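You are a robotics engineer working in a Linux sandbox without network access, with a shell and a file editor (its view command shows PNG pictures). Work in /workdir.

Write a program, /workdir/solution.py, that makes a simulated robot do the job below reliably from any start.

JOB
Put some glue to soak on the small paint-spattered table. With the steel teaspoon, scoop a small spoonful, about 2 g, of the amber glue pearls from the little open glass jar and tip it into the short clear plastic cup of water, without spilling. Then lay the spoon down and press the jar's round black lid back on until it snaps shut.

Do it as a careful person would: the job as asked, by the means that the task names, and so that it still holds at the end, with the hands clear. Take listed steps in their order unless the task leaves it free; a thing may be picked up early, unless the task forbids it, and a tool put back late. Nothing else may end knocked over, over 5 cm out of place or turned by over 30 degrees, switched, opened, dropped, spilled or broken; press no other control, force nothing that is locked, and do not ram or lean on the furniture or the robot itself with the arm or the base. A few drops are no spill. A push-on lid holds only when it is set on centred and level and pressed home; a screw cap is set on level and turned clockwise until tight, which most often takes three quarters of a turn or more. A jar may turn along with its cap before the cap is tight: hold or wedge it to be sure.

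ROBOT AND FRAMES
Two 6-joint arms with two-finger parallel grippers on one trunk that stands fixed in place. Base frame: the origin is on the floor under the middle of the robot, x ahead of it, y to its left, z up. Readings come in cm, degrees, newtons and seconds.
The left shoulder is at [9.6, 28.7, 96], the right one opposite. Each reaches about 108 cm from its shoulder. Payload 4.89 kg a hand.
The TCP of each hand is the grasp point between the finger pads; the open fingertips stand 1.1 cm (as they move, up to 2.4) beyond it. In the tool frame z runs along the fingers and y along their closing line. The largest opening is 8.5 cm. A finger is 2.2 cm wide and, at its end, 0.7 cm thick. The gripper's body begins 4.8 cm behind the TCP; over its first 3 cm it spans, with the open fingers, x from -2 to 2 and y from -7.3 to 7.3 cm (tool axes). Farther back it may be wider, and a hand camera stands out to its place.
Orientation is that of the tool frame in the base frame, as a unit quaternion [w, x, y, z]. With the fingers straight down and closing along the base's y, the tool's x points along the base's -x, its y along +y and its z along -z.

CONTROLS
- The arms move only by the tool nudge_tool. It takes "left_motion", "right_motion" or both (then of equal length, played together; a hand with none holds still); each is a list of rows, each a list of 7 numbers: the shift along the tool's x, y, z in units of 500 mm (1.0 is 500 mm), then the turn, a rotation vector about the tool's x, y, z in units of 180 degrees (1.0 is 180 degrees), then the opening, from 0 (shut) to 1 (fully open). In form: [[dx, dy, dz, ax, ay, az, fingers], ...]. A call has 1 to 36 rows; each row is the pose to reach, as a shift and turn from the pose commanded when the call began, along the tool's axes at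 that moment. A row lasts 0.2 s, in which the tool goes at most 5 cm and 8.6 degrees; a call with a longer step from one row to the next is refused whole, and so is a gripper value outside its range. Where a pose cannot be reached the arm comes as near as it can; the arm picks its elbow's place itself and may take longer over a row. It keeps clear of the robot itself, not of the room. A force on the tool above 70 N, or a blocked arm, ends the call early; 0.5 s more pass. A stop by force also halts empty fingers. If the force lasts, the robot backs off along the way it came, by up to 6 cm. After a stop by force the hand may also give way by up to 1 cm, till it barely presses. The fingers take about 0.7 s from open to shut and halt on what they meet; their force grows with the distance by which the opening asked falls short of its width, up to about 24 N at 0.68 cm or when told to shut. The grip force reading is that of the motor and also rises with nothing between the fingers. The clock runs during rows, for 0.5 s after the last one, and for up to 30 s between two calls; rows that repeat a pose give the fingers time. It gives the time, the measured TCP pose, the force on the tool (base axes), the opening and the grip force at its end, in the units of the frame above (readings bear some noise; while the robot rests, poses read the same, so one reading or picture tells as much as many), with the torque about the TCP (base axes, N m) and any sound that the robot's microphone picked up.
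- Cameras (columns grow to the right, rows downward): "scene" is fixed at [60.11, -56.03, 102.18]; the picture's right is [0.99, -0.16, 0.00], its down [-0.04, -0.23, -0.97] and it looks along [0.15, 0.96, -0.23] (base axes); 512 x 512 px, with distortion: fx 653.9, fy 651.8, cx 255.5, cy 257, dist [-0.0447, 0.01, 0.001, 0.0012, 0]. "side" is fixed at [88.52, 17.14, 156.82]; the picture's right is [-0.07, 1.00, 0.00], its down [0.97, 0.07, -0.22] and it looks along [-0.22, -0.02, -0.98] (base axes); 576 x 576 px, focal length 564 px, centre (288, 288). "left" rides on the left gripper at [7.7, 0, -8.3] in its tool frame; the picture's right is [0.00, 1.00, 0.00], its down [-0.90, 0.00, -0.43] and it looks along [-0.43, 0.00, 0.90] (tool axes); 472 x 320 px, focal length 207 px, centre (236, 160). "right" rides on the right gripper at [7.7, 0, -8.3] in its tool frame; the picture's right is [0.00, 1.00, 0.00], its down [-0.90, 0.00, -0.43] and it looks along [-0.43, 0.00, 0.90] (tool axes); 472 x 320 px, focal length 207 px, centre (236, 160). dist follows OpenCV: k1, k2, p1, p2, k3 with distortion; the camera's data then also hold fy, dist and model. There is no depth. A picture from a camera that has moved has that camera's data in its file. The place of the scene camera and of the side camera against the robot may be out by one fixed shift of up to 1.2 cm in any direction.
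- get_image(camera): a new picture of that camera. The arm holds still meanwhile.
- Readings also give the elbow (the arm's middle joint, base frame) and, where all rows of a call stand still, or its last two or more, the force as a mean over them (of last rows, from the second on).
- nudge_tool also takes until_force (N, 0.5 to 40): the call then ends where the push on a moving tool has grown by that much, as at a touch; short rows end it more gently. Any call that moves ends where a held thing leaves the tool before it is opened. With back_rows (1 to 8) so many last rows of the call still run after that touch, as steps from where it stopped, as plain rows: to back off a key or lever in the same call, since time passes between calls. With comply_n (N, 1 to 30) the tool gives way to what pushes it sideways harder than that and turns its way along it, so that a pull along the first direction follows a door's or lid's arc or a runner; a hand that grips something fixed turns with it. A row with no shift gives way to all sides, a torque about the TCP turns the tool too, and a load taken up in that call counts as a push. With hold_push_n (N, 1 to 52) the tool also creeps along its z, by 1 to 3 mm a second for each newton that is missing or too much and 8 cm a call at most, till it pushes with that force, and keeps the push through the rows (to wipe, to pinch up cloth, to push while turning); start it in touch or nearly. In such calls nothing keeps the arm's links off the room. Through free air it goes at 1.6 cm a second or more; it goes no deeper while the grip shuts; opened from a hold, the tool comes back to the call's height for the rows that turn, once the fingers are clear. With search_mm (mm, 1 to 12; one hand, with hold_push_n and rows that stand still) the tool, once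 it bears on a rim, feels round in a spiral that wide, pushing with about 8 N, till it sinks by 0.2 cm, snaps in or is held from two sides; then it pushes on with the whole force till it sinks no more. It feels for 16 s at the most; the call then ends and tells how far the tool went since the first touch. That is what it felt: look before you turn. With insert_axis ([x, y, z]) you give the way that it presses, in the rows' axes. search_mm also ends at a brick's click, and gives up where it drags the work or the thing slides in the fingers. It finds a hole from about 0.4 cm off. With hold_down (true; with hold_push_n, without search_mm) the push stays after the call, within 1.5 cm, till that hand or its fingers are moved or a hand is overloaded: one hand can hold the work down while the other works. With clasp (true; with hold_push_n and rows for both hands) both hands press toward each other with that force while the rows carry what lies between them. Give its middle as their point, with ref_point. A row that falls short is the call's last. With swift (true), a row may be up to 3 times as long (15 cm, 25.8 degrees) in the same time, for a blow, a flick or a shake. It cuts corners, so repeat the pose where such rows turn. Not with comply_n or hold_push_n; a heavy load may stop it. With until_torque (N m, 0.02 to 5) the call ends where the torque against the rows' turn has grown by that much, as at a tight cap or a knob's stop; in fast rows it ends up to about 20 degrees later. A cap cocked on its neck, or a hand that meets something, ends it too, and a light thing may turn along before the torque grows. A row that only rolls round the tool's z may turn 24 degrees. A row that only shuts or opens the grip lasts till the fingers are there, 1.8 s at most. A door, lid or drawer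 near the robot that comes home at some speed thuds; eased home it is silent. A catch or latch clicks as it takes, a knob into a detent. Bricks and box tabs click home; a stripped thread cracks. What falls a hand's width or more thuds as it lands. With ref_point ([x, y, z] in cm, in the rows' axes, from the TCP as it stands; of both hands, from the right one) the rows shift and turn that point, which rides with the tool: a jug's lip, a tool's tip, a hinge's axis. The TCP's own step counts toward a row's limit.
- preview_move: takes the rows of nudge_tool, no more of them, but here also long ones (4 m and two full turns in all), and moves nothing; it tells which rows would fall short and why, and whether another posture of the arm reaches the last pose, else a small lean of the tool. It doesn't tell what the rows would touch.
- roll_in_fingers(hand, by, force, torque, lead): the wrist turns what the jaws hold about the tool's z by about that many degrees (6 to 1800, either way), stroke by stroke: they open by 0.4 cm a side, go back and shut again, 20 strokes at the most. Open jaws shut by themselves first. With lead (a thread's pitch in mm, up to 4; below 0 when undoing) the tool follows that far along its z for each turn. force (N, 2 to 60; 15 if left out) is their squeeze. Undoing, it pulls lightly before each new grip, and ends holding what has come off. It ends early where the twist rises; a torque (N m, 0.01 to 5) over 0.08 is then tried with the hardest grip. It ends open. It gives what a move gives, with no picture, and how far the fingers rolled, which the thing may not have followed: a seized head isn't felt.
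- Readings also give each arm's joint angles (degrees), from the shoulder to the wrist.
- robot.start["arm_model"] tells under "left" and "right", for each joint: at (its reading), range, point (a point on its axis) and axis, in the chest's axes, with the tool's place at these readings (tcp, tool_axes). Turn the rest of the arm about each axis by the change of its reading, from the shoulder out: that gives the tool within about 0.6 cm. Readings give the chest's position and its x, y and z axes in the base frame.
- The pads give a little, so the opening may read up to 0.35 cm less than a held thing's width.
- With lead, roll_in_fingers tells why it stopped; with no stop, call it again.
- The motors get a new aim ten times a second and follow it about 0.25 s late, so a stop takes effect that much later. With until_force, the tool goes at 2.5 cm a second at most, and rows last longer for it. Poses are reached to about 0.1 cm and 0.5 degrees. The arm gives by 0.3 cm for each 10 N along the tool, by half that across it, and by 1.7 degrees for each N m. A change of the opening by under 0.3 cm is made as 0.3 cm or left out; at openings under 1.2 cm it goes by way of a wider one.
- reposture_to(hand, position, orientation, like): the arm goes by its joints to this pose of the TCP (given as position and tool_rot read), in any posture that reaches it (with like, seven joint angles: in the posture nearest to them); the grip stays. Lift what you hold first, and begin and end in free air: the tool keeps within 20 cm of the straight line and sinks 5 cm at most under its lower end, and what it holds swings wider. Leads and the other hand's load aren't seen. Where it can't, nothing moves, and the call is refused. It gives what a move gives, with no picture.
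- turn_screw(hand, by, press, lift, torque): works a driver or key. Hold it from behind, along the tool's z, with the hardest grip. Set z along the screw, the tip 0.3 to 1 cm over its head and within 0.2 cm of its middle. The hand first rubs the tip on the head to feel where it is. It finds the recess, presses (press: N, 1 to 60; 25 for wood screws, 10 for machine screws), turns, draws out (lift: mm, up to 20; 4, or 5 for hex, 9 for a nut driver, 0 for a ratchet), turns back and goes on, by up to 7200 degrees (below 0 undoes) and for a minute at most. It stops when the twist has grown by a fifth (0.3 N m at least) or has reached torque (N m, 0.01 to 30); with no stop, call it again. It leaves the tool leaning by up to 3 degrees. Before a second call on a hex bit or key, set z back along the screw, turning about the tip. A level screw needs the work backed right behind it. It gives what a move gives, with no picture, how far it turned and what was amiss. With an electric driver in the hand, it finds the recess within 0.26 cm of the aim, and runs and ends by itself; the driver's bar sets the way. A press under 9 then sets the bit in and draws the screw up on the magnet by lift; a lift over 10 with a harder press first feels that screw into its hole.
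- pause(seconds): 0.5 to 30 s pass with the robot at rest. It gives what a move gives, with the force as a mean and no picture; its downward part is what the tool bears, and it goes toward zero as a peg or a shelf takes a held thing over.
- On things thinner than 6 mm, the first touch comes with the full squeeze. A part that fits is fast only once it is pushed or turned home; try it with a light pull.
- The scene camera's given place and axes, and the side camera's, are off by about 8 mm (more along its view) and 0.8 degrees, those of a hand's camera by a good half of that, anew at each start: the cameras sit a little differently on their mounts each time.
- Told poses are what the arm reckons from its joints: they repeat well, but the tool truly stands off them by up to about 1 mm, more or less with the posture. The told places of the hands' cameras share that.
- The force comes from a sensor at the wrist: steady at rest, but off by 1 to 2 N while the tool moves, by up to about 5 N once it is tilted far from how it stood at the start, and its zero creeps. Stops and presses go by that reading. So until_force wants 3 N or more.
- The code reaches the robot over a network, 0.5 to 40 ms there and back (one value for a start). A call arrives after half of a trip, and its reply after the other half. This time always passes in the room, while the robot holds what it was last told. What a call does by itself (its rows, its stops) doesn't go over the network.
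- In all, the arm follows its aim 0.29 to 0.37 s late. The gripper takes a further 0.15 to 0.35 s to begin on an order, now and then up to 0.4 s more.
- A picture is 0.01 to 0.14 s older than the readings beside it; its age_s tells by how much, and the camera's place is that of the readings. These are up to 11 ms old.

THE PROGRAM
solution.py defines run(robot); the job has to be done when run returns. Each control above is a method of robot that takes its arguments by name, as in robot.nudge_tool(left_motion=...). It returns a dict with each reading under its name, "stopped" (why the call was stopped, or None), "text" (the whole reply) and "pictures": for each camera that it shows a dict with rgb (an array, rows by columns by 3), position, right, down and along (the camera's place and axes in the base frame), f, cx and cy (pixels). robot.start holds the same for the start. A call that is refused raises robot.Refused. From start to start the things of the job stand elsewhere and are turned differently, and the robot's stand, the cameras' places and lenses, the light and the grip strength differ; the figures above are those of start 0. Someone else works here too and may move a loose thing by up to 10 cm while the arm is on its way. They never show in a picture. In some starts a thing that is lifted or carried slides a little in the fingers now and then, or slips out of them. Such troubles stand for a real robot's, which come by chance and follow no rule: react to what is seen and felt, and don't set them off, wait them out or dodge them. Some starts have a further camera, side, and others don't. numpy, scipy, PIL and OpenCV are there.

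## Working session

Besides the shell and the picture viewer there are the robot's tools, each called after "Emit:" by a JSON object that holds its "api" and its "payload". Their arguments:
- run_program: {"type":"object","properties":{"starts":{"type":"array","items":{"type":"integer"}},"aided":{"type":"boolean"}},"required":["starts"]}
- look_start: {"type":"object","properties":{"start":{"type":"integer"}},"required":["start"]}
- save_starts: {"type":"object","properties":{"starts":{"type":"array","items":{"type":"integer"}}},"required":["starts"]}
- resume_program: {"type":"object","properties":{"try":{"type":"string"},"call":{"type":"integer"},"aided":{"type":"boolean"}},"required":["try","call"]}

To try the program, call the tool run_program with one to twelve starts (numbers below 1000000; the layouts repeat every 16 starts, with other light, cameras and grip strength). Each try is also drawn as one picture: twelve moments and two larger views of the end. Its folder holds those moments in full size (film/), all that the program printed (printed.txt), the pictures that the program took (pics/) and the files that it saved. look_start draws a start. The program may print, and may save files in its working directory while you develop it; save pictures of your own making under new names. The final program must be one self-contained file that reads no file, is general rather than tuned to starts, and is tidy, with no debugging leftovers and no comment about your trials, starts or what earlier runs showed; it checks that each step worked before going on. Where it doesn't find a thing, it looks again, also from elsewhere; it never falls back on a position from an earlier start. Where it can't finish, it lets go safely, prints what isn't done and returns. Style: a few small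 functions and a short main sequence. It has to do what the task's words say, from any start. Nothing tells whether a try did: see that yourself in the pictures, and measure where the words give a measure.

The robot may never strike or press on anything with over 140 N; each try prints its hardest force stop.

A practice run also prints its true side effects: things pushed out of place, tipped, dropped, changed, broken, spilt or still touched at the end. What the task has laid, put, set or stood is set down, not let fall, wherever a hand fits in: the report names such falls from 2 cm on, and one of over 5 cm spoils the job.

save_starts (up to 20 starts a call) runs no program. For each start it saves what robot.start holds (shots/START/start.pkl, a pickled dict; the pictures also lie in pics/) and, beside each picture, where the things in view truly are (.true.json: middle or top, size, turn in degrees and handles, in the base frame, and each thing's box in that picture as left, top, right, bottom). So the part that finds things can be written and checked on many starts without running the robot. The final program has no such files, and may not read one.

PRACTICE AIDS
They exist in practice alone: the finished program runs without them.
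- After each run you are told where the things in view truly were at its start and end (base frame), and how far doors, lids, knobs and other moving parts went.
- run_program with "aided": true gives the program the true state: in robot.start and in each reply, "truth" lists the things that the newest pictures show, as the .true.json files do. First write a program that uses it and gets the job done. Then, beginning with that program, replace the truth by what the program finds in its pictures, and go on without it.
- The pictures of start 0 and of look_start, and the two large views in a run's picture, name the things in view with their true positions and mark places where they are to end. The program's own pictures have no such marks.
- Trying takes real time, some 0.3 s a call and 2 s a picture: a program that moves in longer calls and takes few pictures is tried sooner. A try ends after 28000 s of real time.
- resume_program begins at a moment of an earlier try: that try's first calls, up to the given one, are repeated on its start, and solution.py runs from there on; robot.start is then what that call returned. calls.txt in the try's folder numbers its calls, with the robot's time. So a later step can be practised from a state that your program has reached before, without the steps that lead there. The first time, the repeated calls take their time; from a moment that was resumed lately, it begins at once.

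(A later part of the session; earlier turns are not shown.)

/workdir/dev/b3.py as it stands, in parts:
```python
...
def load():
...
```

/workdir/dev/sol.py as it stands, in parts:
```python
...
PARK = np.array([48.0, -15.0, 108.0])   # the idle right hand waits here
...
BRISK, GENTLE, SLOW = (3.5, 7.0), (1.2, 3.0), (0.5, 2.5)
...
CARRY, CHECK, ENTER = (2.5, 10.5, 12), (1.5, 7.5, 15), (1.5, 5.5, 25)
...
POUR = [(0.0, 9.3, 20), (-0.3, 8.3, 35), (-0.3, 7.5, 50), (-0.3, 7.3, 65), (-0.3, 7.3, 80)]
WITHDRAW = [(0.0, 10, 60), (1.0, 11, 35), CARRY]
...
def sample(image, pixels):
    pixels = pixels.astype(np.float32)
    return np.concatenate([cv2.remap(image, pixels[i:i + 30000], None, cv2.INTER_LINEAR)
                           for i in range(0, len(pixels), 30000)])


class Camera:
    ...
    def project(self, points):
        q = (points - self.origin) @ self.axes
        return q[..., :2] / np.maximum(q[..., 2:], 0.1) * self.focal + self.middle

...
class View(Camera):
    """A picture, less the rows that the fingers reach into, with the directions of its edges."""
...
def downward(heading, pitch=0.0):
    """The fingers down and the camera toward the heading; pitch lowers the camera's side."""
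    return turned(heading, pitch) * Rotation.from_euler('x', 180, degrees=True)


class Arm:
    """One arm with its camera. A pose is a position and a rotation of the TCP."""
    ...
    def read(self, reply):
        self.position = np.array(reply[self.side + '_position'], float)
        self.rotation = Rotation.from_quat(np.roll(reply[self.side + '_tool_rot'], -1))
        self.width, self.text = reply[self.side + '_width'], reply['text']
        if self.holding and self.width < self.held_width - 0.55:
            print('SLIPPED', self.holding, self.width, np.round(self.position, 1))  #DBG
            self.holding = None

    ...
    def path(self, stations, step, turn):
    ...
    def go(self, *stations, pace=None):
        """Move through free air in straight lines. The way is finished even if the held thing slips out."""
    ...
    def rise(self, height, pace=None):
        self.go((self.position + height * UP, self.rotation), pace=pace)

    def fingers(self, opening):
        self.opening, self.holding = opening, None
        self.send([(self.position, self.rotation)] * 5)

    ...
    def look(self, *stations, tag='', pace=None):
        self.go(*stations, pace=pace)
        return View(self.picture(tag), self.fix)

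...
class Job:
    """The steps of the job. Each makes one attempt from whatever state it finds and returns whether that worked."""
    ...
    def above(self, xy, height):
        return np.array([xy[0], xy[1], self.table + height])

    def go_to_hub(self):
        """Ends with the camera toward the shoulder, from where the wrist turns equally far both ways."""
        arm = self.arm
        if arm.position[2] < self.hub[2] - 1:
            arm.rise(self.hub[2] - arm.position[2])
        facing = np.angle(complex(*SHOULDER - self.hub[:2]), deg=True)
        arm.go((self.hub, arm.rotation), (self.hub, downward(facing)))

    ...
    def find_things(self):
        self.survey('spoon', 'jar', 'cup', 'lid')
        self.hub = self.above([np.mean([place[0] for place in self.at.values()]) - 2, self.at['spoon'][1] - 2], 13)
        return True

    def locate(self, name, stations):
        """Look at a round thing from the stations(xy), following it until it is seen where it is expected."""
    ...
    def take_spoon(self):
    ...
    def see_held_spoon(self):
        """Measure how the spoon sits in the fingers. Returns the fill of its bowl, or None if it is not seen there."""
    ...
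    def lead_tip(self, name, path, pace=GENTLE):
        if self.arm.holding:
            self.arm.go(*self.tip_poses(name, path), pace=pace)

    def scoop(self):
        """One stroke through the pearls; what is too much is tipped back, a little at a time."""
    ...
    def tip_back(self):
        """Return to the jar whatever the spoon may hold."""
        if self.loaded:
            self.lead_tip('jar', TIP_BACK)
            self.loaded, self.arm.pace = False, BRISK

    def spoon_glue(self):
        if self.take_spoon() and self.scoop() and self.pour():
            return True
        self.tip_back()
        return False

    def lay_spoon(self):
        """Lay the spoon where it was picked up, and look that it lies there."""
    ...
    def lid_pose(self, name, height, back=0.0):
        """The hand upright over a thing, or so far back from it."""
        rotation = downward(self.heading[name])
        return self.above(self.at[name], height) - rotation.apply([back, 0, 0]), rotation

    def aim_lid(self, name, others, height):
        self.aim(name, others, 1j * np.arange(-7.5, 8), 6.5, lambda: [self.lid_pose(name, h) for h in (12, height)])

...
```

```bash
cd /workdir; cp dev/sol.py solution.py; for r in runs/027_*; do echo == $r; cat $r/weigh.txt; python3 - $r <<'E'
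import sys,re
L=open(sys.argv[1]+'/log.txt').read().split('\n'); cur=[]; 
for l in L:
    m=re.search(r'score (\S+) fill (\S+)',l); p=re.match(r'pitch (\d+)',l)
    if l.startswith('aim jar') and cur: print('  ',' '.join(cur)); cur=[]
    if m and p: cur.append('%s:%s'%(p[1],m[2]))
    elif m and float(m[2])>.1: cur.append('cup=%s'%m[2])
    elif 'no spoon' in l or 'REGRIP' in l or 'SLIP' in l or 'DOSE' in l: cur.append(l)
print('  ',' '.join(cur))
E
done
```

```text
== runs/027_start41
jar 6.63 F [ 0.42 -2.06 -0.62 -1.89 -0.74 -2.13 -0.69 -2.03 -0.71 -2.11 -0.67 -2.19
 -0.6  -1.98 -0.4  -1.96 -0.75] 
   d [-1.96  -1.21  -1.415 -1.33  -1.42  -1.555 -1.48  -1.385] mean -1.469 +- 0.079
doses 8
jar 6.63 F [ 0.99 -1.98 -0.05 -1.96  0.01 -1.82  0.04 -1.53 -0.16 -1.5  -0.14 -1.46
 -0.15 -1.33  0.18 -1.58 -0.18] 
   d [-2.45  -1.94  -1.845 -1.47  -1.35  -1.315 -1.345 -1.58 ] mean -1.662 +- 0.140
   38:2.25 40:2.22 42:2.09 44:1.98 46:1.48 cup=1.52 DOSE 1
   38:2.13 40:2.07 42:2.04 44:1.96 46:1.88 48:1.84 50:2.00 52:0.90
   38:2.18 40:2.19 42:2.17 44:1.86 46:1.79 48:1.69 cup=1.68 DOSE 2
   38:1.73 40:1.83 42:1.78 44:1.78 46:1.53 cup=1.51 DOSE 3
   38:1.58 cup=1.57 DOSE 4
   38:1.48 cup=1.47 DOSE 5
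   38:1.26
   38:1.27
   38:1.86 40:1.80 42:1.79 44:1.66 cup=1.75 DOSE 6
   38:1.14
   38:1.16
   38:1.25
   38:1.33 cup=1.31 DOSE 7
   38:0.62
   38:1.09
   38:1.45 cup=1.47 DOSE 8
   
== runs/027_start42
jar 6.8 F [ 0.29 -1.78 -0.68 -1.96 -0.59 -2.17 -0.87 -2.25 -0.77 -2.48 -0.67 -2.19
 -0.8  -2.31 -0.94 -2.31 -0.62] 
   d [-1.585 -1.325 -1.44  -1.43  -1.76  -1.455 -1.44  -1.53 ] mean -1.496 +- 0.046
doses 7
jar 6.8 F [ 0.03 -2.16 -0.4  -1.87 -0.28 -1.78 -0.46 -1.74 -0.22 -1.85 -0.17 -1.92
 -0.05 -1.66 -0.43 -1.66 -0.16] 
   d [-1.975 -1.53  -1.41  -1.4   -1.655 -1.81  -1.42  -1.365] mean -1.571 +- 0.079
   38:2.17 40:2.21 42:1.86 44:1.95 46:1.79 48:1.32 cup=1.29 DOSE 1
   38:1.74 40:1.85 42:1.87 44:1.84 46:1.60 cup=1.66 DOSE 2
   38:1.72 40:1.44 cup=1.54 DOSE 3
   38:1.13
   38:1.46 cup=1.51 DOSE 4
   38:0.88
   38:1.50 cup=1.47 DOSE 5
   38:0.90
   38:1.32 cup=1.26 DOSE 6
   38:0.61
   38:1.27
   38:0.89
   38:1.03
   38:0.88
   38:0.95
   38:1.27
   38:1.12
   38:1.12
   38:1.41 cup=1.42 DOSE 7
   38:0.95
   38:1.22
   38:1.10
   38:1.16
   38:1.07
   
== runs/027_start44
jar 6.68 F [ 0.17 -1.64 -0.32 -1.48 -0.49 -2.14 -0.2  -1.7  -0.27 -2.06 -0.08 -1.75
 -0.03 -1.52  0.41 -1.72  0.28] 
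   d [-1.565 -1.075 -1.795 -1.465 -1.885 -1.695 -1.71  -2.065] mean -1.657 +- 0.106
doses 8
jar 6.68 F [ 1.48 -0.26  0.78 -0.33  1.09 -0.15  1.74 -0.31  1.4  -0.09  1.17 -0.46
  0.52 -0.21  1.18 -0.15  1.3 ] 
   d [-1.39  -1.265 -1.565 -1.88  -1.375 -1.305 -1.06  -1.39 ] mean -1.404 +- 0.085
   38:2.37 40:2.23 42:2.08 44:2.26 46:2.04 48:1.59 cup=1.52 DOSE 1
   38:2.02 40:1.98 42:1.97 44:1.85 46:1.93 48:1.75 50:1.66 cup=1.61 DOSE 2
   38:1.84 40:1.73 42:1.84 44:1.87 46:1.81 48:1.78 50:1.88 52:1.85 54:1.05
   38:2.00 40:1.92 42:1.90 44:1.89 46:1.89 48:1.72 50:1.68 cup=1.66 DOSE 3
   38:1.64 cup=1.68 DOSE 4
   38:1.47 cup=1.47 DOSE 5
   38:1.22
   38:1.78 40:1.73 42:1.77 44:1.78 46:1.76 48:1.46 cup=1.56 DOSE 6
   38:0.96
   38:1.32 cup=1.32 DOSE 7
   38:0.98
   38:1.09
   38:1.27
   38:1.14
   38:1.09
   38:1.12
   38:1.40 cup=1.41 DOSE 8
   
== runs/027_start45
jar 6.69 F [ 0.5  -2.14 -0.62 -1.99 -0.19 -1.77 -0.06 -1.54 -0.06 -1.59 -0.48 -2.12
 -0.25 -2.11 -0.21 -1.71 -0.74] 
   d [-2.08  -1.585 -1.645 -1.48  -1.32  -1.755 -1.88  -1.235] mean -1.623 +- 0.100
doses 8
jar 6.64 F [ 0.12 -2.18 -1.09 -2.03 -1.17 -2.77 -0.2  -2.78 -0.49 -2.06 -0.75 -2.13
 -1.11 -2.5  -0.69 -2.27 -0.65] 
   d [-1.695 -0.9   -2.085 -2.435 -1.44  -1.2   -1.6   -1.6  ] mean -1.619 +- 0.170
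   38:2.06 40:1.95 42:1.93 44:1.91 46:1.94 48:1.87 50:1.69 cup=1.63 DOSE 1
   38:1.72 40:1.73 42:1.68 cup=1.68 DOSE 2
   38:1.77 40:1.77 42:1.84 44:1.64 cup=1.76 DOSE 3
   38:1.55 cup=1.58 DOSE 4
   38:1.27
   38:1.51 cup=1.46 DOSE 5
   38:1.11
   38:1.41 cup=1.43 DOSE 6
   38:1.02
   38:1.26
   38:1.23
   38:1.53 cup=1.55 DOSE 7
   38:1.09
   38:0.96
   38:1.09
   38:1.10
   38:1.30
   38:1.45 cup=1.48 DOSE 8
   
```

```bash
cd /workdir && cat > dev/bed2.py <<'E'
import sys,pickle,re; sys.path.insert(0,'dev')
from sol import *
from scipy.ndimage import gaussian_filter as gf
np.set_printoptions(suppress=True,precision=2,linewidth=200)
out=[]
for r in sys.argv[1:]:
    sh,fix,z,_=pickle.load(open(r+'/shots.pkl','rb'))
    log=open(r+'/log.txt').read()
    J=[s for s in sh if s[0]=='jar' and s[4]<2]
    cs=[np.array(m.split(),float) for m in re.findall(r'locate jar \[(.*?)\]',log)][1:]
    ev=re.findall(r'(locate jar|DOSE)',log)[1:]; n=[];k=0
    for e in ev:
        if e=='DOSE': k+=1
        else: n.append(k)
    res=[];ims=[]
    for i in range(len(J)//2):
        c=cs[i]; g=np.arange(-3.3,3.3,.06); X,Y=np.meshgrid(g+c[0],g+c[1],indexing='ij'); zs=np.arange(.8,3.6,.04); C=[]
        V=[View(J[2*i+j][1],fix) for j in (0,1)]
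        for h in zs:
            N=[]
            for v in V:
                im=np.log(np.clip(sample(v.rgb[...,0],v.project(np.dstack([X,Y,np.full_like(X,z+h)]))),5,200)); im-=gf(im,4); im/=np.sqrt(gf(im**2,5)+1e-3); N.append(im)
            C.append(gf(N[0]*N[1],7))
        C=np.array(C); H=zs[C.argmax(0)]; rad=np.hypot(X-c[0],Y-c[1]); m=rad<2.6
        res.append((n[i],H[m].mean(),np.median(H[m]),C.max(0)[m].mean()))
        if i in (0,len(J)//2-1):
            ims.append(cv2.resize(cv2.applyColorMap(np.clip((H-1)/2.4*255,0,255).astype(np.uint8),cv2.COLORMAP_JET)*(rad<3.05)[...,None],(240,240),interpolation=0))
            ims.append(cv2.resize(np.clip(sample(V[0].rgb,V[0].project(np.dstack([X,Y,np.full_like(X,z+2.3)])))[...,::-1]*1.5,0,255).astype(np.uint8),(240,240),interpolation=cv2.INTER_CUBIC))
    res=np.array(res); print(r); print(res.T); print('slope per dose',np.polyfit(res[:,0],res[:,1],1),np.polyfit(res[:,0],res[:,2],1))
    out.append(np.hstack(ims))
cv2.imwrite('v.png',np.vstack([np.hstack(out[:2]),np.hstack(out[2:])]))
E
python3 dev/bed2.py runs/027_*
```

```text
runs/027_start41
[[0.   1.   1.   2.   3.   4.   5.   5.   5.   6.   6.   6.   6.   7.   7.   7.  ]
 [2.17 2.37 2.25 2.19 2.19 2.39 2.18 2.01 1.77 2.1  2.25 2.08 2.22 2.08 1.99 1.96]
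 [2.32 2.4  2.4  2.28 2.28 2.44 2.12 2.   1.76 2.32 2.24 2.04 2.12 2.16 2.08 1.92]
 [0.24 0.2  0.23 0.21 0.22 0.19 0.18 0.2  0.21 0.21 0.19 0.2  0.19 0.21 0.2  0.19]]
slope per dose [-0.03  2.28] [-0.05  2.4 ]
runs/027_start42
[[0.   1.   2.   3.   3.   4.   4.   5.   5.   6.   6.   6.   6.   6.   6.   6.   6.   6.   6.   7.   7.   7.   7.   7.  ]
 [2.28 2.25 2.25 2.21 2.11 2.19 1.95 2.03 2.16 1.95 1.98 1.96 2.   2.05 2.08 2.17 2.06 2.17 2.24 2.11 2.01 2.27 2.17 2.11]
 [2.44 2.28 2.28 2.32 2.28 2.28 1.76 1.96 2.04 1.72 2.12 1.8  1.76 1.96 2.08 2.24 2.08 2.12 2.12 2.16 1.64 2.44 2.24 1.96]
 [0.21 0.22 0.23 0.23 0.2  0.18 0.2  0.2  0.18 0.18 0.21 0.21 0.22 0.22 0.19 0.19 0.22 0.22 0.2  0.2  0.2  0.18 0.21 0.22]]
slope per dose [-0.02  2.24] [-0.05  2.35]
runs/027_start44
[[0.   1.   2.   2.   3.   4.   5.   5.   6.   6.   7.   7.   7.   7.   7.   7.   7.  ]
 [2.35 2.31 2.32 2.25 2.13 2.04 2.07 2.18 2.37 1.83 2.14 1.92 2.04 1.98 1.95 2.12 2.22]
 [2.44 2.32 2.36 2.28 2.08 2.4  2.16 2.2  2.64 1.8  2.36 1.96 2.32 1.96 1.96 2.2  2.12]
 [0.26 0.24 0.25 0.28 0.27 0.26 0.27 0.28 0.23 0.27 0.23 0.25 0.27 0.26 0.27 0.27 0.22]]
slope per dose [-0.04  2.33] [-0.04  2.38]
runs/027_start45
[[0.   1.   2.   3.   4.   4.   5.   5.   6.   6.   6.   6.   7.   7.   7.   7.   7.   7.  ]
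 [2.16 2.33 2.25 2.35 1.97 2.14 1.98 2.13 1.92 2.06 2.07 2.01 1.93 2.02 2.01 2.05 2.13 2.24]
 [2.44 2.52 2.36 2.48 1.96 2.12 1.88 2.08 1.88 1.88 2.28 1.92 1.84 2.08 1.96 2.   1.88 2.32]
 [0.23 0.27 0.23 0.22 0.21 0.22 0.22 0.22 0.23 0.23 0.24 0.19 0.23 0.22 0.26 0.21 0.23 0.22]]
slope per dose [-0.03  2.27] [-0.07  2.48]
```

View /workdir/v.png

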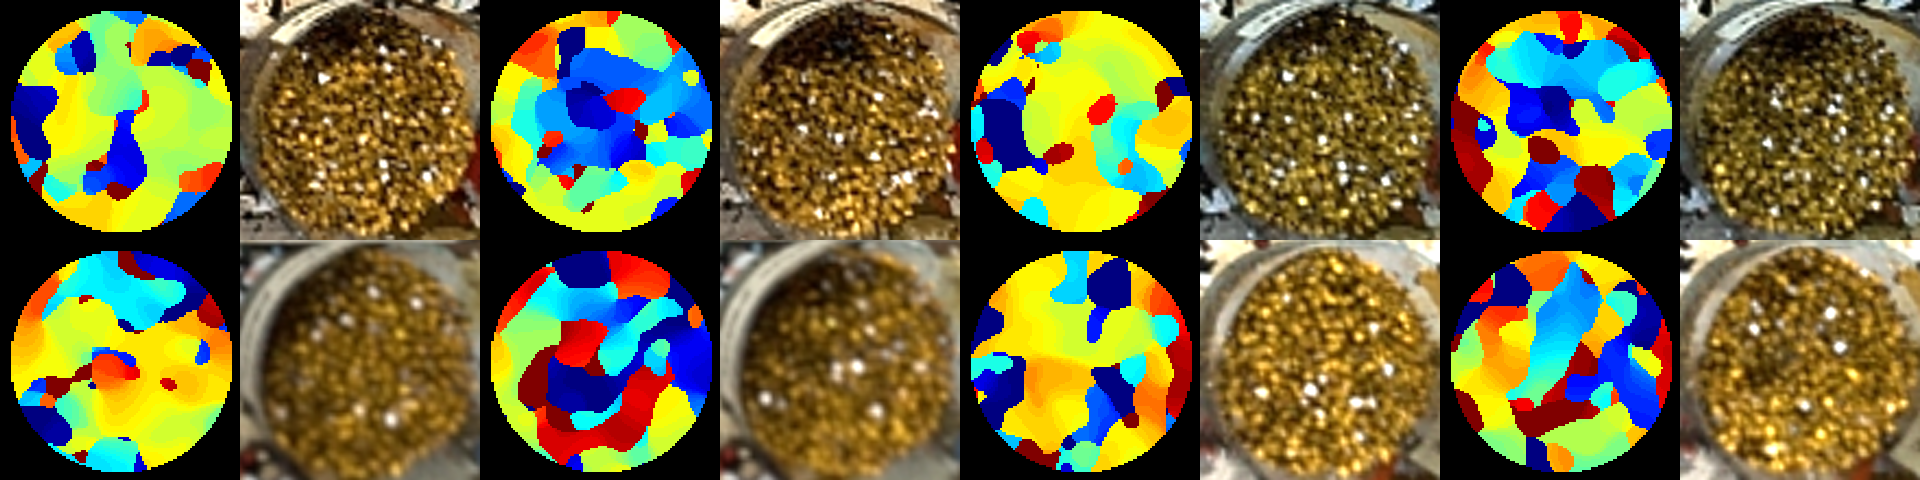

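```bash
cd /workdir && cat > dev/e8.py <<'E'

def run(robot):
    globals()['print'] = functools.partial(builtins.print, file=open('log.txt', 'w'), flush=True)
    Arm(robot, 'right').go((PARK, downward(180)))
    job = Job(robot); arm = job.arm; out = open('weigh.txt', 'w')
    def force():
        robot.pause(seconds=.5)
        return robot.pause(seconds=2.5)['left_mean force'][2]
    def approach():
        arm.opening = 1.0
        job.aim_lid('jar', ['cup'], 4)
        job.locate('jar', lambda xy: [job.lid_pose('jar', 14, back=4)])
        arm.go(job.lid_pose('jar', 12), job.lid_pose('jar', 5), pace=GENTLE)
    def weigh(n=20, height=4):
        seq = []
        for k in range(n + 1):
            arm.go(job.lid_pose('jar', height), pace=SLOW); arm.fingers(.7)
            arm.go(job.lid_pose('jar', height + 1), pace=SLOW); seq.append(force())
            arm.go(job.lid_pose('jar', height + .03), pace=SLOW); arm.fingers(1.0)
            arm.go(job.lid_pose('jar', height + 1), pace=SLOW); seq.append(force())
        f = np.array(seq[1:]); d = f[1::2] - (f[:-1:2] + f[2::2]) / 2
        builtins.print('mean %.3f +- %.3f' % (d.mean(), d.std() / np.sqrt(n - 1)), file=out, flush=True)
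    def bed(tag):
        arm.opening = .35; job.go_to_hub()
        jar = job.locate('jar', lambda xy: [(job.above(xy + [4, side], 15), downward(180)) for side in (-7, 7)])
        builtins.print(tag, *jar, file=out, flush=True)
        for dx in (4, 5.3, 6.6, 7.9):
            for dy in (-1.9, -.6, .6, 1.9):
                arm.look((job.above(jar + [dx, dy], 8), downward(180)), tag=tag, pace=GENTLE)
        arm.rise(6)
    try:
        job.find_things()
        approach(); weigh(); arm.rise(10, GENTLE)
        bed('bed0')
        done = 0
        for _ in range(12):
            if job.spoon_glue():
                done += 1; print('DOSE', done)
                if done == 5: break
        builtins.print('doses', done, file=out, flush=True)
        job.lay_spoon()
        bed('bed1')
        job.heading['jar'] = 180; job.aim_lid = lambda *a: None
        approach(); arm.go(job.lid_pose('jar', 4), pace=SLOW); arm.fingers(.7)
        arm.go(job.lid_pose('jar', 22), pace=GENTLE)
        p = arm.position - [0, 0, 0]
        for pitch in (60, 110, 135, 110, 60, 0):
            arm.go((p + [-8, 0, 0], downward(180, pitch)), pace=GENTLE); print('tilt', pitch, arm.rotation.apply([0, 0, 1]))
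        arm.go(job.lid_pose('jar', 22), job.lid_pose('jar', 4.1), pace=GENTLE); arm.fingers(1.0); arm.rise(1)
        weigh(); arm.rise(10, GENTLE)
        arm.look((job.above(job.at['jar'] + [6, 0], 10), downward(180)), tag='bed2')
    finally:
        pickle.dump(([s for s in job.arm.shots if s[0].startswith('bed')], job.arm.fix, job.table, BOWLS), open('shots.pkl', 'wb'))
E
cat dev/sol.py dev/e8.py > solution.py
```

```text
(no output)
```

Emit:
{"api": "run_program", "payload": {"starts": [41,42,45], "aided": true}}

```text
start 41: the program ran to its end; ended at 1494 s after 984 calls; force stops 0; side effects: spilled 19 ml or g; something was spilt; picture: runs/028_start41/film.png
truly, at the start (base frame, cm): teaspoon middle [88.1, 32.9, 67.1], turned -132.0 degrees; glue pearls jar middle [75.0, 22.0, 68.5], turned -90.0 degrees; plastic water cup middle [75.7, 11.1, 69.9], turned -141.0 degrees; paint rag middle [73.3, 45.6, 67.9], its own corners [[65.0, 44.1, 65.7], [78.7, 41.1, 66.4], [81.0, 46.0, 66.4], [68.0, 49.4, 66.1]], 36% lying open; pale lily slat middle [64.1, 65.9, 98.1], turned 0.0 degrees; grape slat middle [72.9, 65.9, 98.0], turned 0.0 degrees; square-headed lily slat middle [55.6, 65.9, 98.2], turned 0.0 degrees; rinsing mug middle [81.0, 52.4, 69.6], turned 135.0 degrees; plastic palette middle [84.3, 37.0, 66.2], turned -90.0 degrees; picture card middle [103.8, 41.8, 84.5], turned -90.0 degrees; wicker basket middle [104.2, 41.1, 79.2], turned -88.0 degrees; glue pearls lid middle [88.0, 19.0, 66.6], turned -90.0 degrees; dark blue pot lid middle [104.6, 33.3, 73.6], turned -92.0 degrees; white paint pot middle [104.6, 45.2, 70.6], turned -91.0 degrees; red paint pot middle [104.6, 39.2, 70.6], turned -89.0 degrees;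 raw sienna paint pot middle [104.6, 51.1, 70.6], turned -88.0 degrees
truly, at the end (base frame, cm): teaspoon middle [88.2, 32.9, 67.1], turned -133.0 degrees; glue pearls jar middle [74.8, 22.0, 68.5], turned -86.0 degrees; plastic water cup middle [75.7, 10.9, 69.9], turned -140.0 degrees; glue pearls lid middle [88.0, 19.0, 66.6], turned -90.0 degrees; plastic palette middle [84.4, 37.0, 66.2], turned -90.0 degrees; fine brush middle [95.9, 17.7, 66.2], turned 94.0 degrees; fine brush middle [97.8, 15.4, 66.4], turned 87.0 degrees; fine brush middle [99.3, 14.9, 66.3], turned 87.0 degrees; fine brush middle [100.5, 13.2, 66.3], turned 87.0 degrees; violet pot lid middle [104.6, 19.7, 73.6], turned -91.0 degrees; green earth pot lid middle [104.6, 25.6, 73.6], turned -88.0 degrees; violet paint pot middle [104.6, 19.7, 70.6], turned -91.0 degrees; green earth paint pot middle [104.6, 25.6, 70.6], turned -88.0 degrees; red ochre pot lid middle [104.6, 13.7, 73.6], turned -89.0 degrees; red ochre paint pot middle [104.6, 13.7, 70.6], turned -89.0 degrees; fine brush middle [106.4, 17.2, 74.2], turned 95.0 degrees

start 42: the program ran to its end; ended at 1512 s after 966 calls; force stops 0; side effects: none; picture: runs/028_start42/film.png
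truly, at the start (base frame, cm): teaspoon middle [80.5, 37.1, 67.1], turned 99.0 degrees; glue pearls jar middle [70.0, 22.0, 68.5], turned -90.0 degrees; plastic water cup middle [72.6, 11.6, 69.9], turned -32.0 degrees; pale lily slat middle [59.1, 65.9, 98.1], turned 0.0 degrees; square-headed lily slat middle [50.6, 65.9, 98.2], turned 0.0 degrees; coppered lily slat middle [42.5, 65.9, 97.9], turned 0.0 degrees; grape slat middle [67.9, 65.9, 98.0], turned 0.0 degrees; water lily slat middle [34.5, 65.9, 97.9], turned 0.0 degrees; laurel slat middle [26.8, 65.8, 97.6], turned 0.0 degrees; paint rag middle [68.3, 45.6, 67.9], its own corners [[60.0, 44.1, 65.7], [73.7, 41.1, 66.4], [76.0, 46.0, 66.4], [63.0, 49.4, 66.1]], 36% lying open; rinsing mug middle [76.0, 52.4, 69.6], turned 135.0 degrees; silvered olive slat middle [19.0, 65.8, 97.5], turned 0.0 degrees; glue pearls lid middle [83.0, 19.0, 66.6], turned -90.0 degrees; chrome maulstick middle [88.0, -1.2, 59.1], turned -90.0 degrees; dark green pot lid middle [99.6, 7.8, 73.6], turned -92.0 degrees; fine brush middle [90.9, 17.7, 66.2], turned 94.0 degrees
truly, at the end (base frame, cm): teaspoon middle [80.4, 37.1, 67.1], turned 99.0 degrees; glue pearls jar middle [70.0, 21.8, 68.5], turned -93.0 degrees; plastic water cup middle [72.7, 11.1, 69.9], turned -31.0 degrees; glue pearls lid middle [83.0, 19.0, 66.6], turned -90.0 degrees; plastic palette middle [79.4, 37.0, 66.2], turned -90.0 degrees; fine brush middle [90.9, 17.7, 66.2], turned 94.0 degrees; fine brush middle [92.8, 15.4, 66.4], turned 87.0 degrees; fine brush middle [94.3, 14.9, 66.3], turned 87.0 degrees; fine brush middle [95.5, 13.2, 66.3], turned 87.0 degrees; violet pot lid middle [99.6, 19.7, 73.6], turned -91.0 degrees; green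 earth pot lid middle [99.6, 25.6, 73.6], turned -88.0 degrees; violet paint pot middle [99.6, 19.7, 70.6], turned -91.0 degrees; green earth paint pot middle [99.6, 25.6, 70.6], turned -88.0 degrees; red ochre pot lid middle [99.6, 13.7, 73.6], turned -89.0 degrees; red ochre paint pot middle [99.6, 13.7, 70.6], turned -89.0 degrees; fine brush middle [101.4, 17.2, 74.2], turned 95.0 degrees

start 45: the program ran to its end; ended at 1497 s after 934 calls; force stops 0; side effects: spilled 9 ml or g; something was spilt; picture: runs/028_start45/film.png
truly, at the start (base frame, cm): teaspoon middle [88.8, 40.4, 67.1], turned -9.0 degrees; glue pearls jar middle [72.8, 23.4, 68.5], turned 175.0 degrees; plastic water cup middle [77.6, 10.5, 69.9], turned -102.0 degrees; square-headed lily slat middle [55.6, 65.9, 98.2], turned 0.0 degrees; coppered lily slat middle [47.5, 65.9, 97.9], turned 0.0 degrees; pale lily slat middle [64.1, 65.9, 98.1], turned 0.0 degrees; water lily slat middle [39.5, 65.9, 97.9], turned 0.0 degrees; grape slat middle [72.9, 65.9, 98.0], turned 0.0 degrees; paint rag middle [73.3, 45.6, 67.9], its own corners [[65.0, 44.1, 65.7], [78.7, 41.1, 66.4], [81.0, 46.0, 66.4], [68.0, 49.4, 66.1]], 36% lying open; rinsing mug middle [81.0, 52.4, 69.6], turned 135.0 degrees; plastic palette middle [84.3, 37.0, 66.2], turned -90.0 degrees
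truly, at the end (base frame, cm): teaspoon middle [88.9, 40.4, 67.1], turned -10.0 degrees; glue pearls jar middle [73.0, 23.3, 68.5], turned -180.0 degrees; plastic water cup middle [77.6, 10.5, 69.9], turned -102.0 degrees; glue pearls lid middle [88.0, 19.0, 66.6], turned -90.0 degrees; plastic palette middle [84.4, 37.0, 66.2], turned -90.0 degrees; fine brush middle [95.9, 17.7, 66.2], turned 94.0 degrees; fine brush middle [97.8, 15.4, 66.4], turned 87.0 degrees; fine brush middle [99.3, 14.9, 66.3], turned 87.0 degrees; paint rag middle [73.3, 45.6, 67.9], its own corners [[65.0, 44.0, 65.7], [78.7, 41.1, 66.4], [81.0, 46.0, 66.4], [68.0, 49.4, 66.1]], 36% lying open; fine brush middle [100.5, 13.2, 66.3], turned 87.0 degrees; green earth pot lid middle [104.6, 25.6, 73.6], turned -88.0 degrees; violet pot lid middle [104.6, 19.7, 73.6], turned -91.0 degrees; green earth paint pot middle [104.6, 25.6, 70.6], turned -88.0 degrees; violet paint pot middle [104.6, 19.7, 70.6], turned -91.0 degrees; red ochre pot lid middle [104.6, 13.7, 73.6], turned -89.0 degrees; dark blue pot lid middle [104.6, 33.3, 73.6], turned -92.0 degrees
```

```bash
cd /workdir; cp dev/sol.py solution.py; cat > dev/fills.py <<'E'
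import sys,re
for r in sys.argv[1:]:
    L=open(r+'/log.txt').read().split('\n'); cur=[]; print(r)
    for l in L:
        m=re.search(r'score (\S+) fill (\S+)',l); p=re.match(r'pitch (\d+)',l)
        if m and p: cur.append('%s:%s'%(p[1],m[2]))
        elif m and float(m[2])>.1: cur.append('cup=%s |'%m[2])
        elif 'no spoon' in l or 'REGRIP' in l or 'SLIP' in l or 'tilt' in l: cur.append(l)
    print('  ',' '.join(cur))
E
for r in runs/028_*; do cat $r/weigh.txt; done; for r in runs/028_*; do grep -B3 DOSE $r/log.txt | grep -o "fill [12]\S*" | tr '\n' ' '; echo; done
cat > dev/bed3.py <<'E'
import sys,pickle,re; sys.path.insert(0,'dev')
from sol import *
from scipy.ndimage import gaussian_filter as gf
out=[]
for r in sys.argv[1:]:
    sh,fix,z,_=pickle.load(open(r+'/shots.pkl','rb'))
    for l in open(r+'/weigh.txt'):
        if not l.startswith('bed'): continue
        tag,*c=l.split(); c=np.array(c,float)
        V=[View(s[1],fix) for s in sh if s[0]==tag]
        g=np.arange(-3.3,3.3,.06); X,Y=np.meshgrid(g+c[0],g+c[1],indexing='ij'); zs=np.arange(.6,3.8,.04); C=[]
        for h in zs:
            N=[]
            for v in V:
                im=np.log(np.clip(sample(v.rgb[...,0],v.project(np.dstack([X,Y,np.full_like(X,z+h)]))),5,200)); im-=gf(im,3); im/=np.sqrt(gf(im**2,4)+1e-3); N.append(im)
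            C.append(gf(np.mean(N,0)**2,4))
        C=np.array(C); H=zs[C.argmax(0)]; rad=np.hypot(X-c[0],Y-c[1])
        print(r,tag,[round(H[rad<R].mean(),3) for R in (2,2.6,2.9)],C.max(0)[rad<2.6].mean())
        out.append(cv2.resize(cv2.applyColorMap(np.clip((H-1)/2.4*255,0,255).astype(np.uint8),cv2.COLORMAP_JET)*(rad<3.05)[...,None],(240,240),interpolation=0))
cv2.imwrite('v.png',np.hstack(out))
E
python3 dev/bed3.py runs/028_*; grep -c . runs/01[2-6]_*/printed.txt
```

```text
mean -1.620 +- 0.049
bed0 74.81957892743242 21.830507481479245
doses 5
bed1 74.75095536511294 21.776246589494097
mean -1.358 +- 0.043
mean -1.591 +- 0.038
bed0 69.79821138739493 21.768909530535456
doses 5
bed1 69.80735869604172 21.764964490734727
mean -1.467 +- 0.042
mean -1.398 +- 0.084
bed0 73.03792975089497 23.280112070669173
doses 5
bed1 73.0391433484862 23.25951685628454
mean -1.620 +- 0.110
fill 1.56 fill 1.26 fill 1.57 fill 1.66 fill 1.47 
fill 1.61 fill 1.57 fill 1.50 fill 1.42 fill 1.19 
fill 1.63 fill 1.71 fill 1.72 fill 1.65 fill 1.43 
runs/028_start41 bed0 [np.float64(2.362), np.float64(2.351), np.float64(2.344)] 0.46132472
runs/028_start41 bed1 [np.float64(1.675), np.float64(1.918), np.float64(2.018)] 0.42659855
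runs/028_start42 bed0 [np.float64(2.339), np.float64(2.329), np.float64(2.32)] 0.45623392
runs/028_start42 bed1 [np.float64(1.669), np.float64(1.888), np.float64(1.974)] 0.41391888
runs/028_start45 bed0 [np.float64(2.449), np.float64(2.43), np.float64(2.425)] 0.4807469
runs/028_start45 bed1 [np.float64(1.766), np.float64(1.99), np.float64(2.079)] 0.41356
runs/012_start32/printed.txt:40
runs/013_start32/printed.txt:0
runs/014_start32/printed.txt:1
runs/015_start32/printed.txt:5
runs/016_start32/printed.txt:13
```

```bash
cd /workdir && cat > dev/e9.py <<'E'

def run(robot):
    global FILL
    globals()['print'] = functools.partial(builtins.print, file=open('log.txt', 'w'), flush=True)
    Arm(robot, 'right').go((PARK, downward(180)))
    job = Job(robot); arm = job.arm; keep = []
    try:
        job.find_things()
        h = job.at['spoon'][2] % 360
        mode = min([(228, 0), (99, 1), (56, 2), (351, 3)], key=lambda m: abs((m[0] - h + 180) % 360 - 180))[1]
        FILL, n = [((1.3, 1.72), 4), ((1.72, 2.0), 3), ((1.9, 2.6), 2), ((1.3, 1.72), 4)][mode]
        fills = []
        for _ in range(10):
            if job.take_spoon() and job.scoop():
                job.at['dump'], job.heading['dump'] = np.array([job.hub[0] + 3, 32]), 180
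                job.lead_tip('dump', [CARRY]); fills.append(round(job.see_held_spoon(), 2)); keep.append(BOWLS[-1])
                job.lead_tip('dump', POUR + WITHDRAW); job.loaded, arm.pace = False, BRISK
                if len(fills) == n: break
            job.tip_back()
        builtins.print('window', FILL, 'dumped', *fills)
    finally:
        pickle.dump(([], job.arm.fix, job.table, keep), open('shots.pkl', 'wb'))
E
cat dev/sol.py dev/e9.py > solution.py
```

```text
(no output)
```

Emit:
{"api": "run_program", "payload": {"starts": [41,42,44,45,58,60], "aided": true}}

```text
start 41: the program ran to its end; ended at 424 s after 284 calls; force stops 0; side effects: spilled 8 ml or g; spoon is still touched; something was spilt; picture: runs/029_start41/film.png
truly, at the start (base frame, cm): teaspoon middle [88.1, 32.9, 67.1], turned -132.0 degrees; glue pearls jar middle [75.0, 22.0, 68.5], turned -90.0 degrees; plastic water cup middle [75.7, 11.1, 69.9], turned -141.0 degrees; paint rag middle [73.3, 45.6, 67.9], its own corners [[65.0, 44.1, 65.7], [78.7, 41.1, 66.4], [81.0, 46.0, 66.4], [68.0, 49.4, 66.1]], 36% lying open; pale lily slat middle [64.1, 65.9, 98.1], turned 0.0 degrees; grape slat middle [72.9, 65.9, 98.0], turned 0.0 degrees; square-headed lily slat middle [55.6, 65.9, 98.2], turned 0.0 degrees; rinsing mug middle [81.0, 52.4, 69.6], turned 135.0 degrees; plastic palette middle [84.3, 37.0, 66.2], turned -90.0 degrees; picture card middle [103.8, 41.8, 84.5], turned -90.0 degrees; wicker basket middle [104.2, 41.1, 79.2], turned -88.0 degrees; glue pearls lid middle [88.0, 19.0, 66.6], turned -90.0 degrees; dark blue pot lid middle [104.6, 33.3, 73.6], turned -92.0 degrees; white paint pot middle [104.6, 45.2, 70.6], turned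 -91.0 degrees; red paint pot middle [104.6, 39.2, 70.6], turned -89.0 degrees; raw sienna paint pot middle [104.6, 51.1, 70.6], turned -88.0 degrees
truly, at the end (base frame, cm): teaspoon middle [87.1, 32.1, 77.7], turned 179.0 degrees; glue pearls jar middle [75.0, 22.0, 68.5], turned -90.0 degrees; plastic water cup middle [75.7, 11.1, 69.9], turned -141.0 degrees; plastic palette middle [84.4, 36.9, 66.2], turned -90.0 degrees; dark blue pot lid middle [104.6, 33.3, 73.6], turned -92.0 degrees; green earth pot lid middle [104.6, 25.6, 73.6], turned -88.0 degrees; picture card middle [103.8, 41.8, 84.5], turned -90.0 degrees; glue pearls lid middle [88.0, 19.0, 66.6], turned -90.0 degrees; dark blue paint pot middle [104.6, 33.3, 70.6], turned -92.0 degrees; wicker basket middle [104.2, 41.1, 79.2], turned -88.0 degrees; green earth paint pot middle [104.6, 25.6, 70.6], turned -88.0 degrees; red paint pot middle [104.6, 39.2, 70.6], turned -89.0 degrees; fine brush middle [95.9, 17.7, 66.2], turned 94.0 degrees; violet pot lid middle [104.6, 19.7, 73.6], turned -91.0 degrees; ochre-stained cup middle [110.0, 25.5, 79.6], turned -90.0 degrees; violet paint pot middle [104.6, 19.7, 70.6], turned -91.0 degrees
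window (1.3, 1.72) dumped 1.56 1.63 1.64 1.63

start 42: the program ran to its end; ended at 335 s after 214 calls; force stops 0; side effects: spilled 7 ml or g; spoon is still touched; something was spilt; picture: runs/029_start42/film.png
truly, at the start (base frame, cm): teaspoon middle [80.5, 37.1, 67.1], turned 99.0 degrees; glue pearls jar middle [70.0, 22.0, 68.5], turned -90.0 degrees; plastic water cup middle [72.6, 11.6, 69.9], turned -32.0 degrees; pale lily slat middle [59.1, 65.9, 98.1], turned 0.0 degrees; square-headed lily slat middle [50.6, 65.9, 98.2], turned 0.0 degrees; coppered lily slat middle [42.5, 65.9, 97.9], turned 0.0 degrees; grape slat middle [67.9, 65.9, 98.0], turned 0.0 degrees; water lily slat middle [34.5, 65.9, 97.9], turned 0.0 degrees; laurel slat middle [26.8, 65.8, 97.6], turned 0.0 degrees; paint rag middle [68.3, 45.6, 67.9], its own corners [[60.0, 44.1, 65.7], [73.7, 41.1, 66.4], [76.0, 46.0, 66.4], [63.0, 49.4, 66.1]], 36% lying open; rinsing mug middle [76.0, 52.4, 69.6], turned 135.0 degrees; silvered olive slat middle [19.0, 65.8, 97.5], turned 0.0 degrees; glue pearls lid middle [83.0, 19.0, 66.6], turned -90.0 degrees; chrome maulstick middle [88.0, -1.2, 59.1], turned -90.0 degrees; dark green pot lid middle [99.6, 7.8, 73.6], turned -92.0 degrees; fine brush middle [90.9, 17.7, 66.2], turned 94.0 degrees
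truly, at the end (base frame, cm): teaspoon middle [82.0, 32.1, 77.6], turned 179.0 degrees; glue pearls jar middle [70.0, 22.0, 68.5], turned -90.0 degrees; plastic water cup middle [72.6, 11.6, 69.9], turned -32.0 degrees; plastic palette middle [79.4, 37.0, 66.2], turned -90.0 degrees; fine brush middle [98.0, 37.3, 84.9], turned 77.0 degrees; dark blue pot lid middle [99.6, 33.3, 73.6], turned -92.0 degrees; green earth pot lid middle [99.6, 25.6, 73.6], turned -88.0 degrees; glue pearls lid middle [83.0, 19.0, 66.6], turned -90.0 degrees; picture card middle [98.8, 41.8, 84.5], turned -90.0 degrees; dark blue paint pot middle [99.6, 33.3, 70.6], turned -92.0 degrees; wicker basket middle [99.2, 41.1, 79.2], turned -88.0 degrees; green earth paint pot middle [99.6, 25.6, 70.6], turned -88.0 degrees; red paint pot middle [99.6, 39.2, 70.6], turned -89.0 degrees; fine brush middle [90.9, 17.7, 66.2], turned 94.0 degrees; violet pot lid middle [99.6, 19.7, 73.6], turned -91.0 degrees; ochre-stained cup middle [105.0, 25.5, 79.6], turned -90.0 degrees
window (1.72, 2.0) dumped 1.89 1.74 1.82

start 44: the program ran to its end; ended at 206 s after 135 calls; force stops 0; side effects: spilled 6 ml or g; spoon is still touched; something was spilt; picture: runs/029_start44/film.png
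truly, at the start (base frame, cm): teaspoon middle [88.4, 36.6, 67.1], turned 56.0 degrees; glue pearls jar middle [70.3, 22.6, 68.5], turned -30.0 degrees; plastic water cup middle [74.4, 11.2, 69.9], turned -74.0 degrees; coppered lily slat middle [47.5, 65.9, 97.9], turned 0.0 degrees; square-headed lily slat middle [55.6, 65.9, 98.2], turned 0.0 degrees; water lily slat middle [39.5, 65.9, 97.9], turned 0.0 degrees; pale lily slat middle [64.1, 65.9, 98.1], turned 0.0 degrees; laurel slat middle [31.8, 65.8, 97.6], turned 0.0 degrees; grape slat middle [72.9, 65.9, 98.0], turned 0.0 degrees; paint rag middle [73.3, 45.6, 67.9], its own corners [[65.0, 44.1, 65.7], [78.7, 41.1, 66.4], [81.0, 46.0, 66.4], [68.0, 49.4, 66.1]], 36% lying open; chrome maulstick middle [93.0, -1.2, 59.1], turned -90.0 degrees; glue pearls lid middle [88.0, 19.0, 66.6], turned -90.0 degrees; silvered olive slat middle [24.0, 65.8, 97.5], turned 0.0 degrees; dark green pot lid middle [104.6, 7.8, 73.6], turned -92.0 degrees
truly, at the end (base frame, cm): teaspoon middle [85.8, 32.0, 77.6], turned 180.0 degrees; glue pearls jar middle [70.3, 22.6, 68.5], turned -30.0 degrees; plastic water cup middle [74.4, 11.2, 69.9], turned -74.0 degrees; plastic palette middle [84.3, 36.9, 66.2], turned -90.0 degrees; fine brush middle [103.0, 37.3, 84.9], turned 77.0 degrees; dark blue pot lid middle [104.6, 33.3, 73.6], turned -92.0 degrees; glue pearls lid middle [88.0, 19.0, 66.6], turned -90.0 degrees; green earth pot lid middle [104.6, 25.6, 73.6], turned -88.0 degrees; picture card middle [103.8, 41.8, 84.5], turned -90.0 degrees; dark blue paint pot middle [104.6, 33.3, 70.6], turned -92.0 degrees; wicker basket middle [104.2, 41.1, 79.2], turned -88.0 degrees; green earth paint pot middle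 [104.6, 25.6, 70.6], turned -88.0 degrees; red paint pot middle [104.6, 39.2, 70.6], turned -89.0 degrees; fine brush middle [95.9, 17.7, 66.2], turned 94.0 degrees; violet pot lid middle [104.6, 19.7, 73.6], turned -91.0 degrees; rinsing mug middle [81.0, 52.4, 69.6], turned 135.0 degrees
window (1.9, 2.6) dumped 2.27 1.93

start 45: the program ran to its end; ended at 458 s after 295 calls; force stops 0; side effects: spilled 6 ml or g; spoon is still touched; something was spilt; picture: runs/029_start45/film.png
truly, at the start (base frame, cm): teaspoon middle [88.8, 40.4, 67.1], turned -9.0 degrees; glue pearls jar middle [72.8, 23.4, 68.5], turned 175.0 degrees; plastic water cup middle [77.6, 10.5, 69.9], turned -102.0 degrees; square-headed lily slat middle [55.6, 65.9, 98.2], turned 0.0 degrees; coppered lily slat middle [47.5, 65.9, 97.9], turned 0.0 degrees; pale lily slat middle [64.1, 65.9, 98.1], turned 0.0 degrees; water lily slat middle [39.5, 65.9, 97.9], turned 0.0 degrees; grape slat middle [72.9, 65.9, 98.0], turned 0.0 degrees; paint rag middle [73.3, 45.6, 67.9], its own corners [[65.0, 44.1, 65.7], [78.7, 41.1, 66.4], [81.0, 46.0, 66.4], [68.0, 49.4, 66.1]], 36% lying open; rinsing mug middle [81.0, 52.4, 69.6], turned 135.0 degrees; plastic palette middle [84.3, 37.0, 66.2], turned -90.0 degrees
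truly, at the end (base frame, cm): teaspoon middle [87.4, 32.0, 77.7], turned 180.0 degrees; glue pearls jar middle [72.8, 23.4, 68.5], turned 175.0 degrees; plastic water cup middle [77.6, 10.5, 69.9], turned -102.0 degrees; plastic palette middle [84.3, 37.0, 66.2], turned -90.0 degrees; fine brush middle [103.0, 37.3, 84.9], turned 77.0 degrees; dark blue pot lid middle [104.6, 33.3, 73.6], turned -92.0 degrees; green earth pot lid middle [104.6, 25.6, 73.6], turned -88.0 degrees; picture card middle [103.8, 41.8, 84.5], turned -90.0 degrees; dark blue paint pot middle [104.6, 33.3, 70.6], turned -92.0 degrees; wicker basket middle [104.2, 41.1, 79.2], turned -88.0 degrees; glue pearls lid middle [88.0, 19.0, 66.6], turned -90.0 degrees; green earth paint pot middle [104.6, 25.6, 70.6], turned -88.0 degrees; red paint pot middle [104.6, 39.2, 70.6], turned -89.0 degrees; violet pot lid middle [104.6, 19.7, 73.6], turned -91.0 degrees; fine brush middle [95.9, 17.7, 66.2], turned 94.0 degrees; ochre-stained cup middle [110.0, 25.5, 79.6], turned -90.0 degrees
window (1.3, 1.72) dumped 1.56 1.51 1.68 1.48

start 58: the program ran to its end; ended at 543 s after 351 calls; force stops 0; side effects: spilled 6 ml or g; spoon is still touched; something was spilt; picture: runs/029_start58/film.png
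truly, at the start (base frame, cm): teaspoon middle [80.5, 37.1, 67.1], turned 99.0 degrees; glue pearls jar middle [70.0, 22.0, 68.5], turned -90.0 degrees; plastic water cup middle [72.6, 11.6, 69.9], turned -32.0 degrees; pale lily slat middle [59.1, 65.9, 98.1], turned 0.0 degrees; square-headed lily slat middle [50.6, 65.9, 98.2], turned 0.0 degrees; grape slat middle [67.9, 65.9, 98.0], turned 0.0 degrees; coppered lily slat middle [42.5, 65.9, 97.9], turned 0.0 degrees; water lily slat middle [34.5, 65.9, 97.9], turned 0.0 degrees; paint rag middle [68.3, 45.6, 67.9], its own corners [[60.0, 44.1, 65.7], [73.7, 41.1, 66.4], [76.0, 46.0, 66.4], [63.0, 49.4, 66.1]], 36% lying open; rinsing mug middle [76.0, 52.4, 69.6], turned 135.0 degrees; laurel slat middle [26.8, 65.8, 97.6], turned 0.0 degrees; plastic palette middle [79.3, 37.0, 66.2], turned -90.0 degrees; silvered olive slat middle [19.0, 65.8, 97.5], turned 0.0 degrees; picture card middle [98.8, 41.8, 84.5], turned -90.0 degrees; fine brush middle [98.0, 37.3, 84.9], turned 77.0 degrees
truly, at the end (base frame, cm): teaspoon middle [74.5, 22.0, 77.6], turned 180.0 degrees; glue pearls jar middle [70.0, 22.0, 68.5], turned -90.0 degrees; plastic water cup middle [72.6, 11.6, 69.9], turned -32.0 degrees; glue pearls lid middle [83.0, 19.0, 66.6], turned -90.0 degrees; plastic palette middle [79.4, 37.0, 66.2], turned -90.0 degrees; fine brush middle [90.9, 17.7, 66.2], turned 94.0 degrees; fine brush middle [92.8, 15.4, 66.4], turned 87.0 degrees; fine brush middle [94.3, 14.9, 66.3], turned 87.0 degrees; violet pot lid middle [99.6, 19.7, 73.6], turned -91.0 degrees; green earth pot lid middle [99.6, 25.6, 73.6], turned -88.0 degrees; fine brush middle [95.5, 13.2, 66.3], turned 87.0 degrees; violet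 paint pot middle [99.6, 19.7, 70.6], turned -91.0 degrees; red ochre pot lid middle [99.6, 13.7, 73.6], turned -89.0 degrees; green earth paint pot middle [99.6, 25.6, 70.6], turned -88.0 degrees; fine brush middle [101.4, 17.2, 74.2], turned 95.0 degrees; fine brush middle [100.6, 13.4, 74.2], turned 95.0 degrees
window (1.72, 2.0) dumped 1.94 1.94

start 60: the program ran to its end; ended at 166 s after 108 calls; force stops 0; side effects: spilled 5 ml or g; spoon is still touched; something was spilt; picture: runs/029_start60/film.png
truly, at the start (base frame, cm): teaspoon middle [88.4, 36.6, 67.1], turned 56.0 degrees; glue pearls jar middle [70.3, 22.6, 68.5], turned -30.0 degrees; plastic water cup middle [74.4, 11.2, 69.9], turned -74.0 degrees; pale lily slat middle [64.1, 65.9, 98.1], turned 0.0 degrees; square-headed lily slat middle [55.6, 65.9, 98.2], turned 0.0 degrees; grape slat middle [72.9, 65.9, 98.0], turned 0.0 degrees; coppered lily slat middle [47.4, 65.9, 97.9], turned 0.0 degrees; water lily slat middle [39.5, 65.9, 97.9], turned 0.0 degrees; paint rag middle [73.3, 45.6, 67.9], its own corners [[65.0, 44.1, 65.7], [78.7, 41.1, 66.4], [81.0, 46.0, 66.4], [68.0, 49.4, 66.1]], 36% lying open; rinsing mug middle [81.0, 52.4, 69.6], turned 135.0 degrees; laurel slat middle [31.8, 65.8, 97.6], turned 0.0 degrees; plastic palette middle [84.3, 37.0, 66.2], turned -90.0 degrees; silvered olive slat middle [24.0, 65.8, 97.5], turned 0.0 degrees; fine brush middle [103.0, 37.3, 84.9], turned 77.0 degrees; picture card middle [103.8, 41.8, 84.5], turned -90.0 degrees
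truly, at the end (base frame, cm): teaspoon middle [85.7, 32.0, 77.5], turned 180.0 degrees; glue pearls jar middle [70.3, 22.6, 68.5], turned -30.0 degrees; plastic water cup middle [74.4, 11.2, 69.9], turned -74.0 degrees; plastic palette middle [84.4, 37.0, 66.2], turned -90.0 degrees; fine brush middle [103.0, 37.3, 84.9], turned 77.0 degrees; dark blue pot lid middle [104.6, 33.3, 73.6], turned -92.0 degrees; glue pearls lid middle [88.0, 19.0, 66.6], turned -90.0 degrees; green earth pot lid middle [104.6, 25.6, 73.6], turned -88.0 degrees; picture card middle [103.8, 41.8, 84.5], turned -90.0 degrees; dark blue paint pot middle [104.6, 33.3, 70.6], turned -92.0 degrees; wicker basket middle [104.2, 41.2, 79.2], turned -88.0 degrees; green earth paint pot middle [104.6, 25.6, 70.6], turned -88.0 degrees; red paint pot middle [104.6, 39.2, 70.6], turned -89.0 degrees; fine brush middle [95.9, 17.7, 66.2], turned 94.0 degrees; violet pot lid middle [104.6, 19.7, 73.6], turned -91.0 degrees; paint rag middle [73.3, 45.6, 67.9], its own corners [[65.0, 44.1, 65.7], [78.7, 41.2, 66.4], [81.0, 46.0, 66.4], [68.0, 49.4, 66.1]], 36% lying open
window (1.9, 2.6) dumped 1.99 1.91
```

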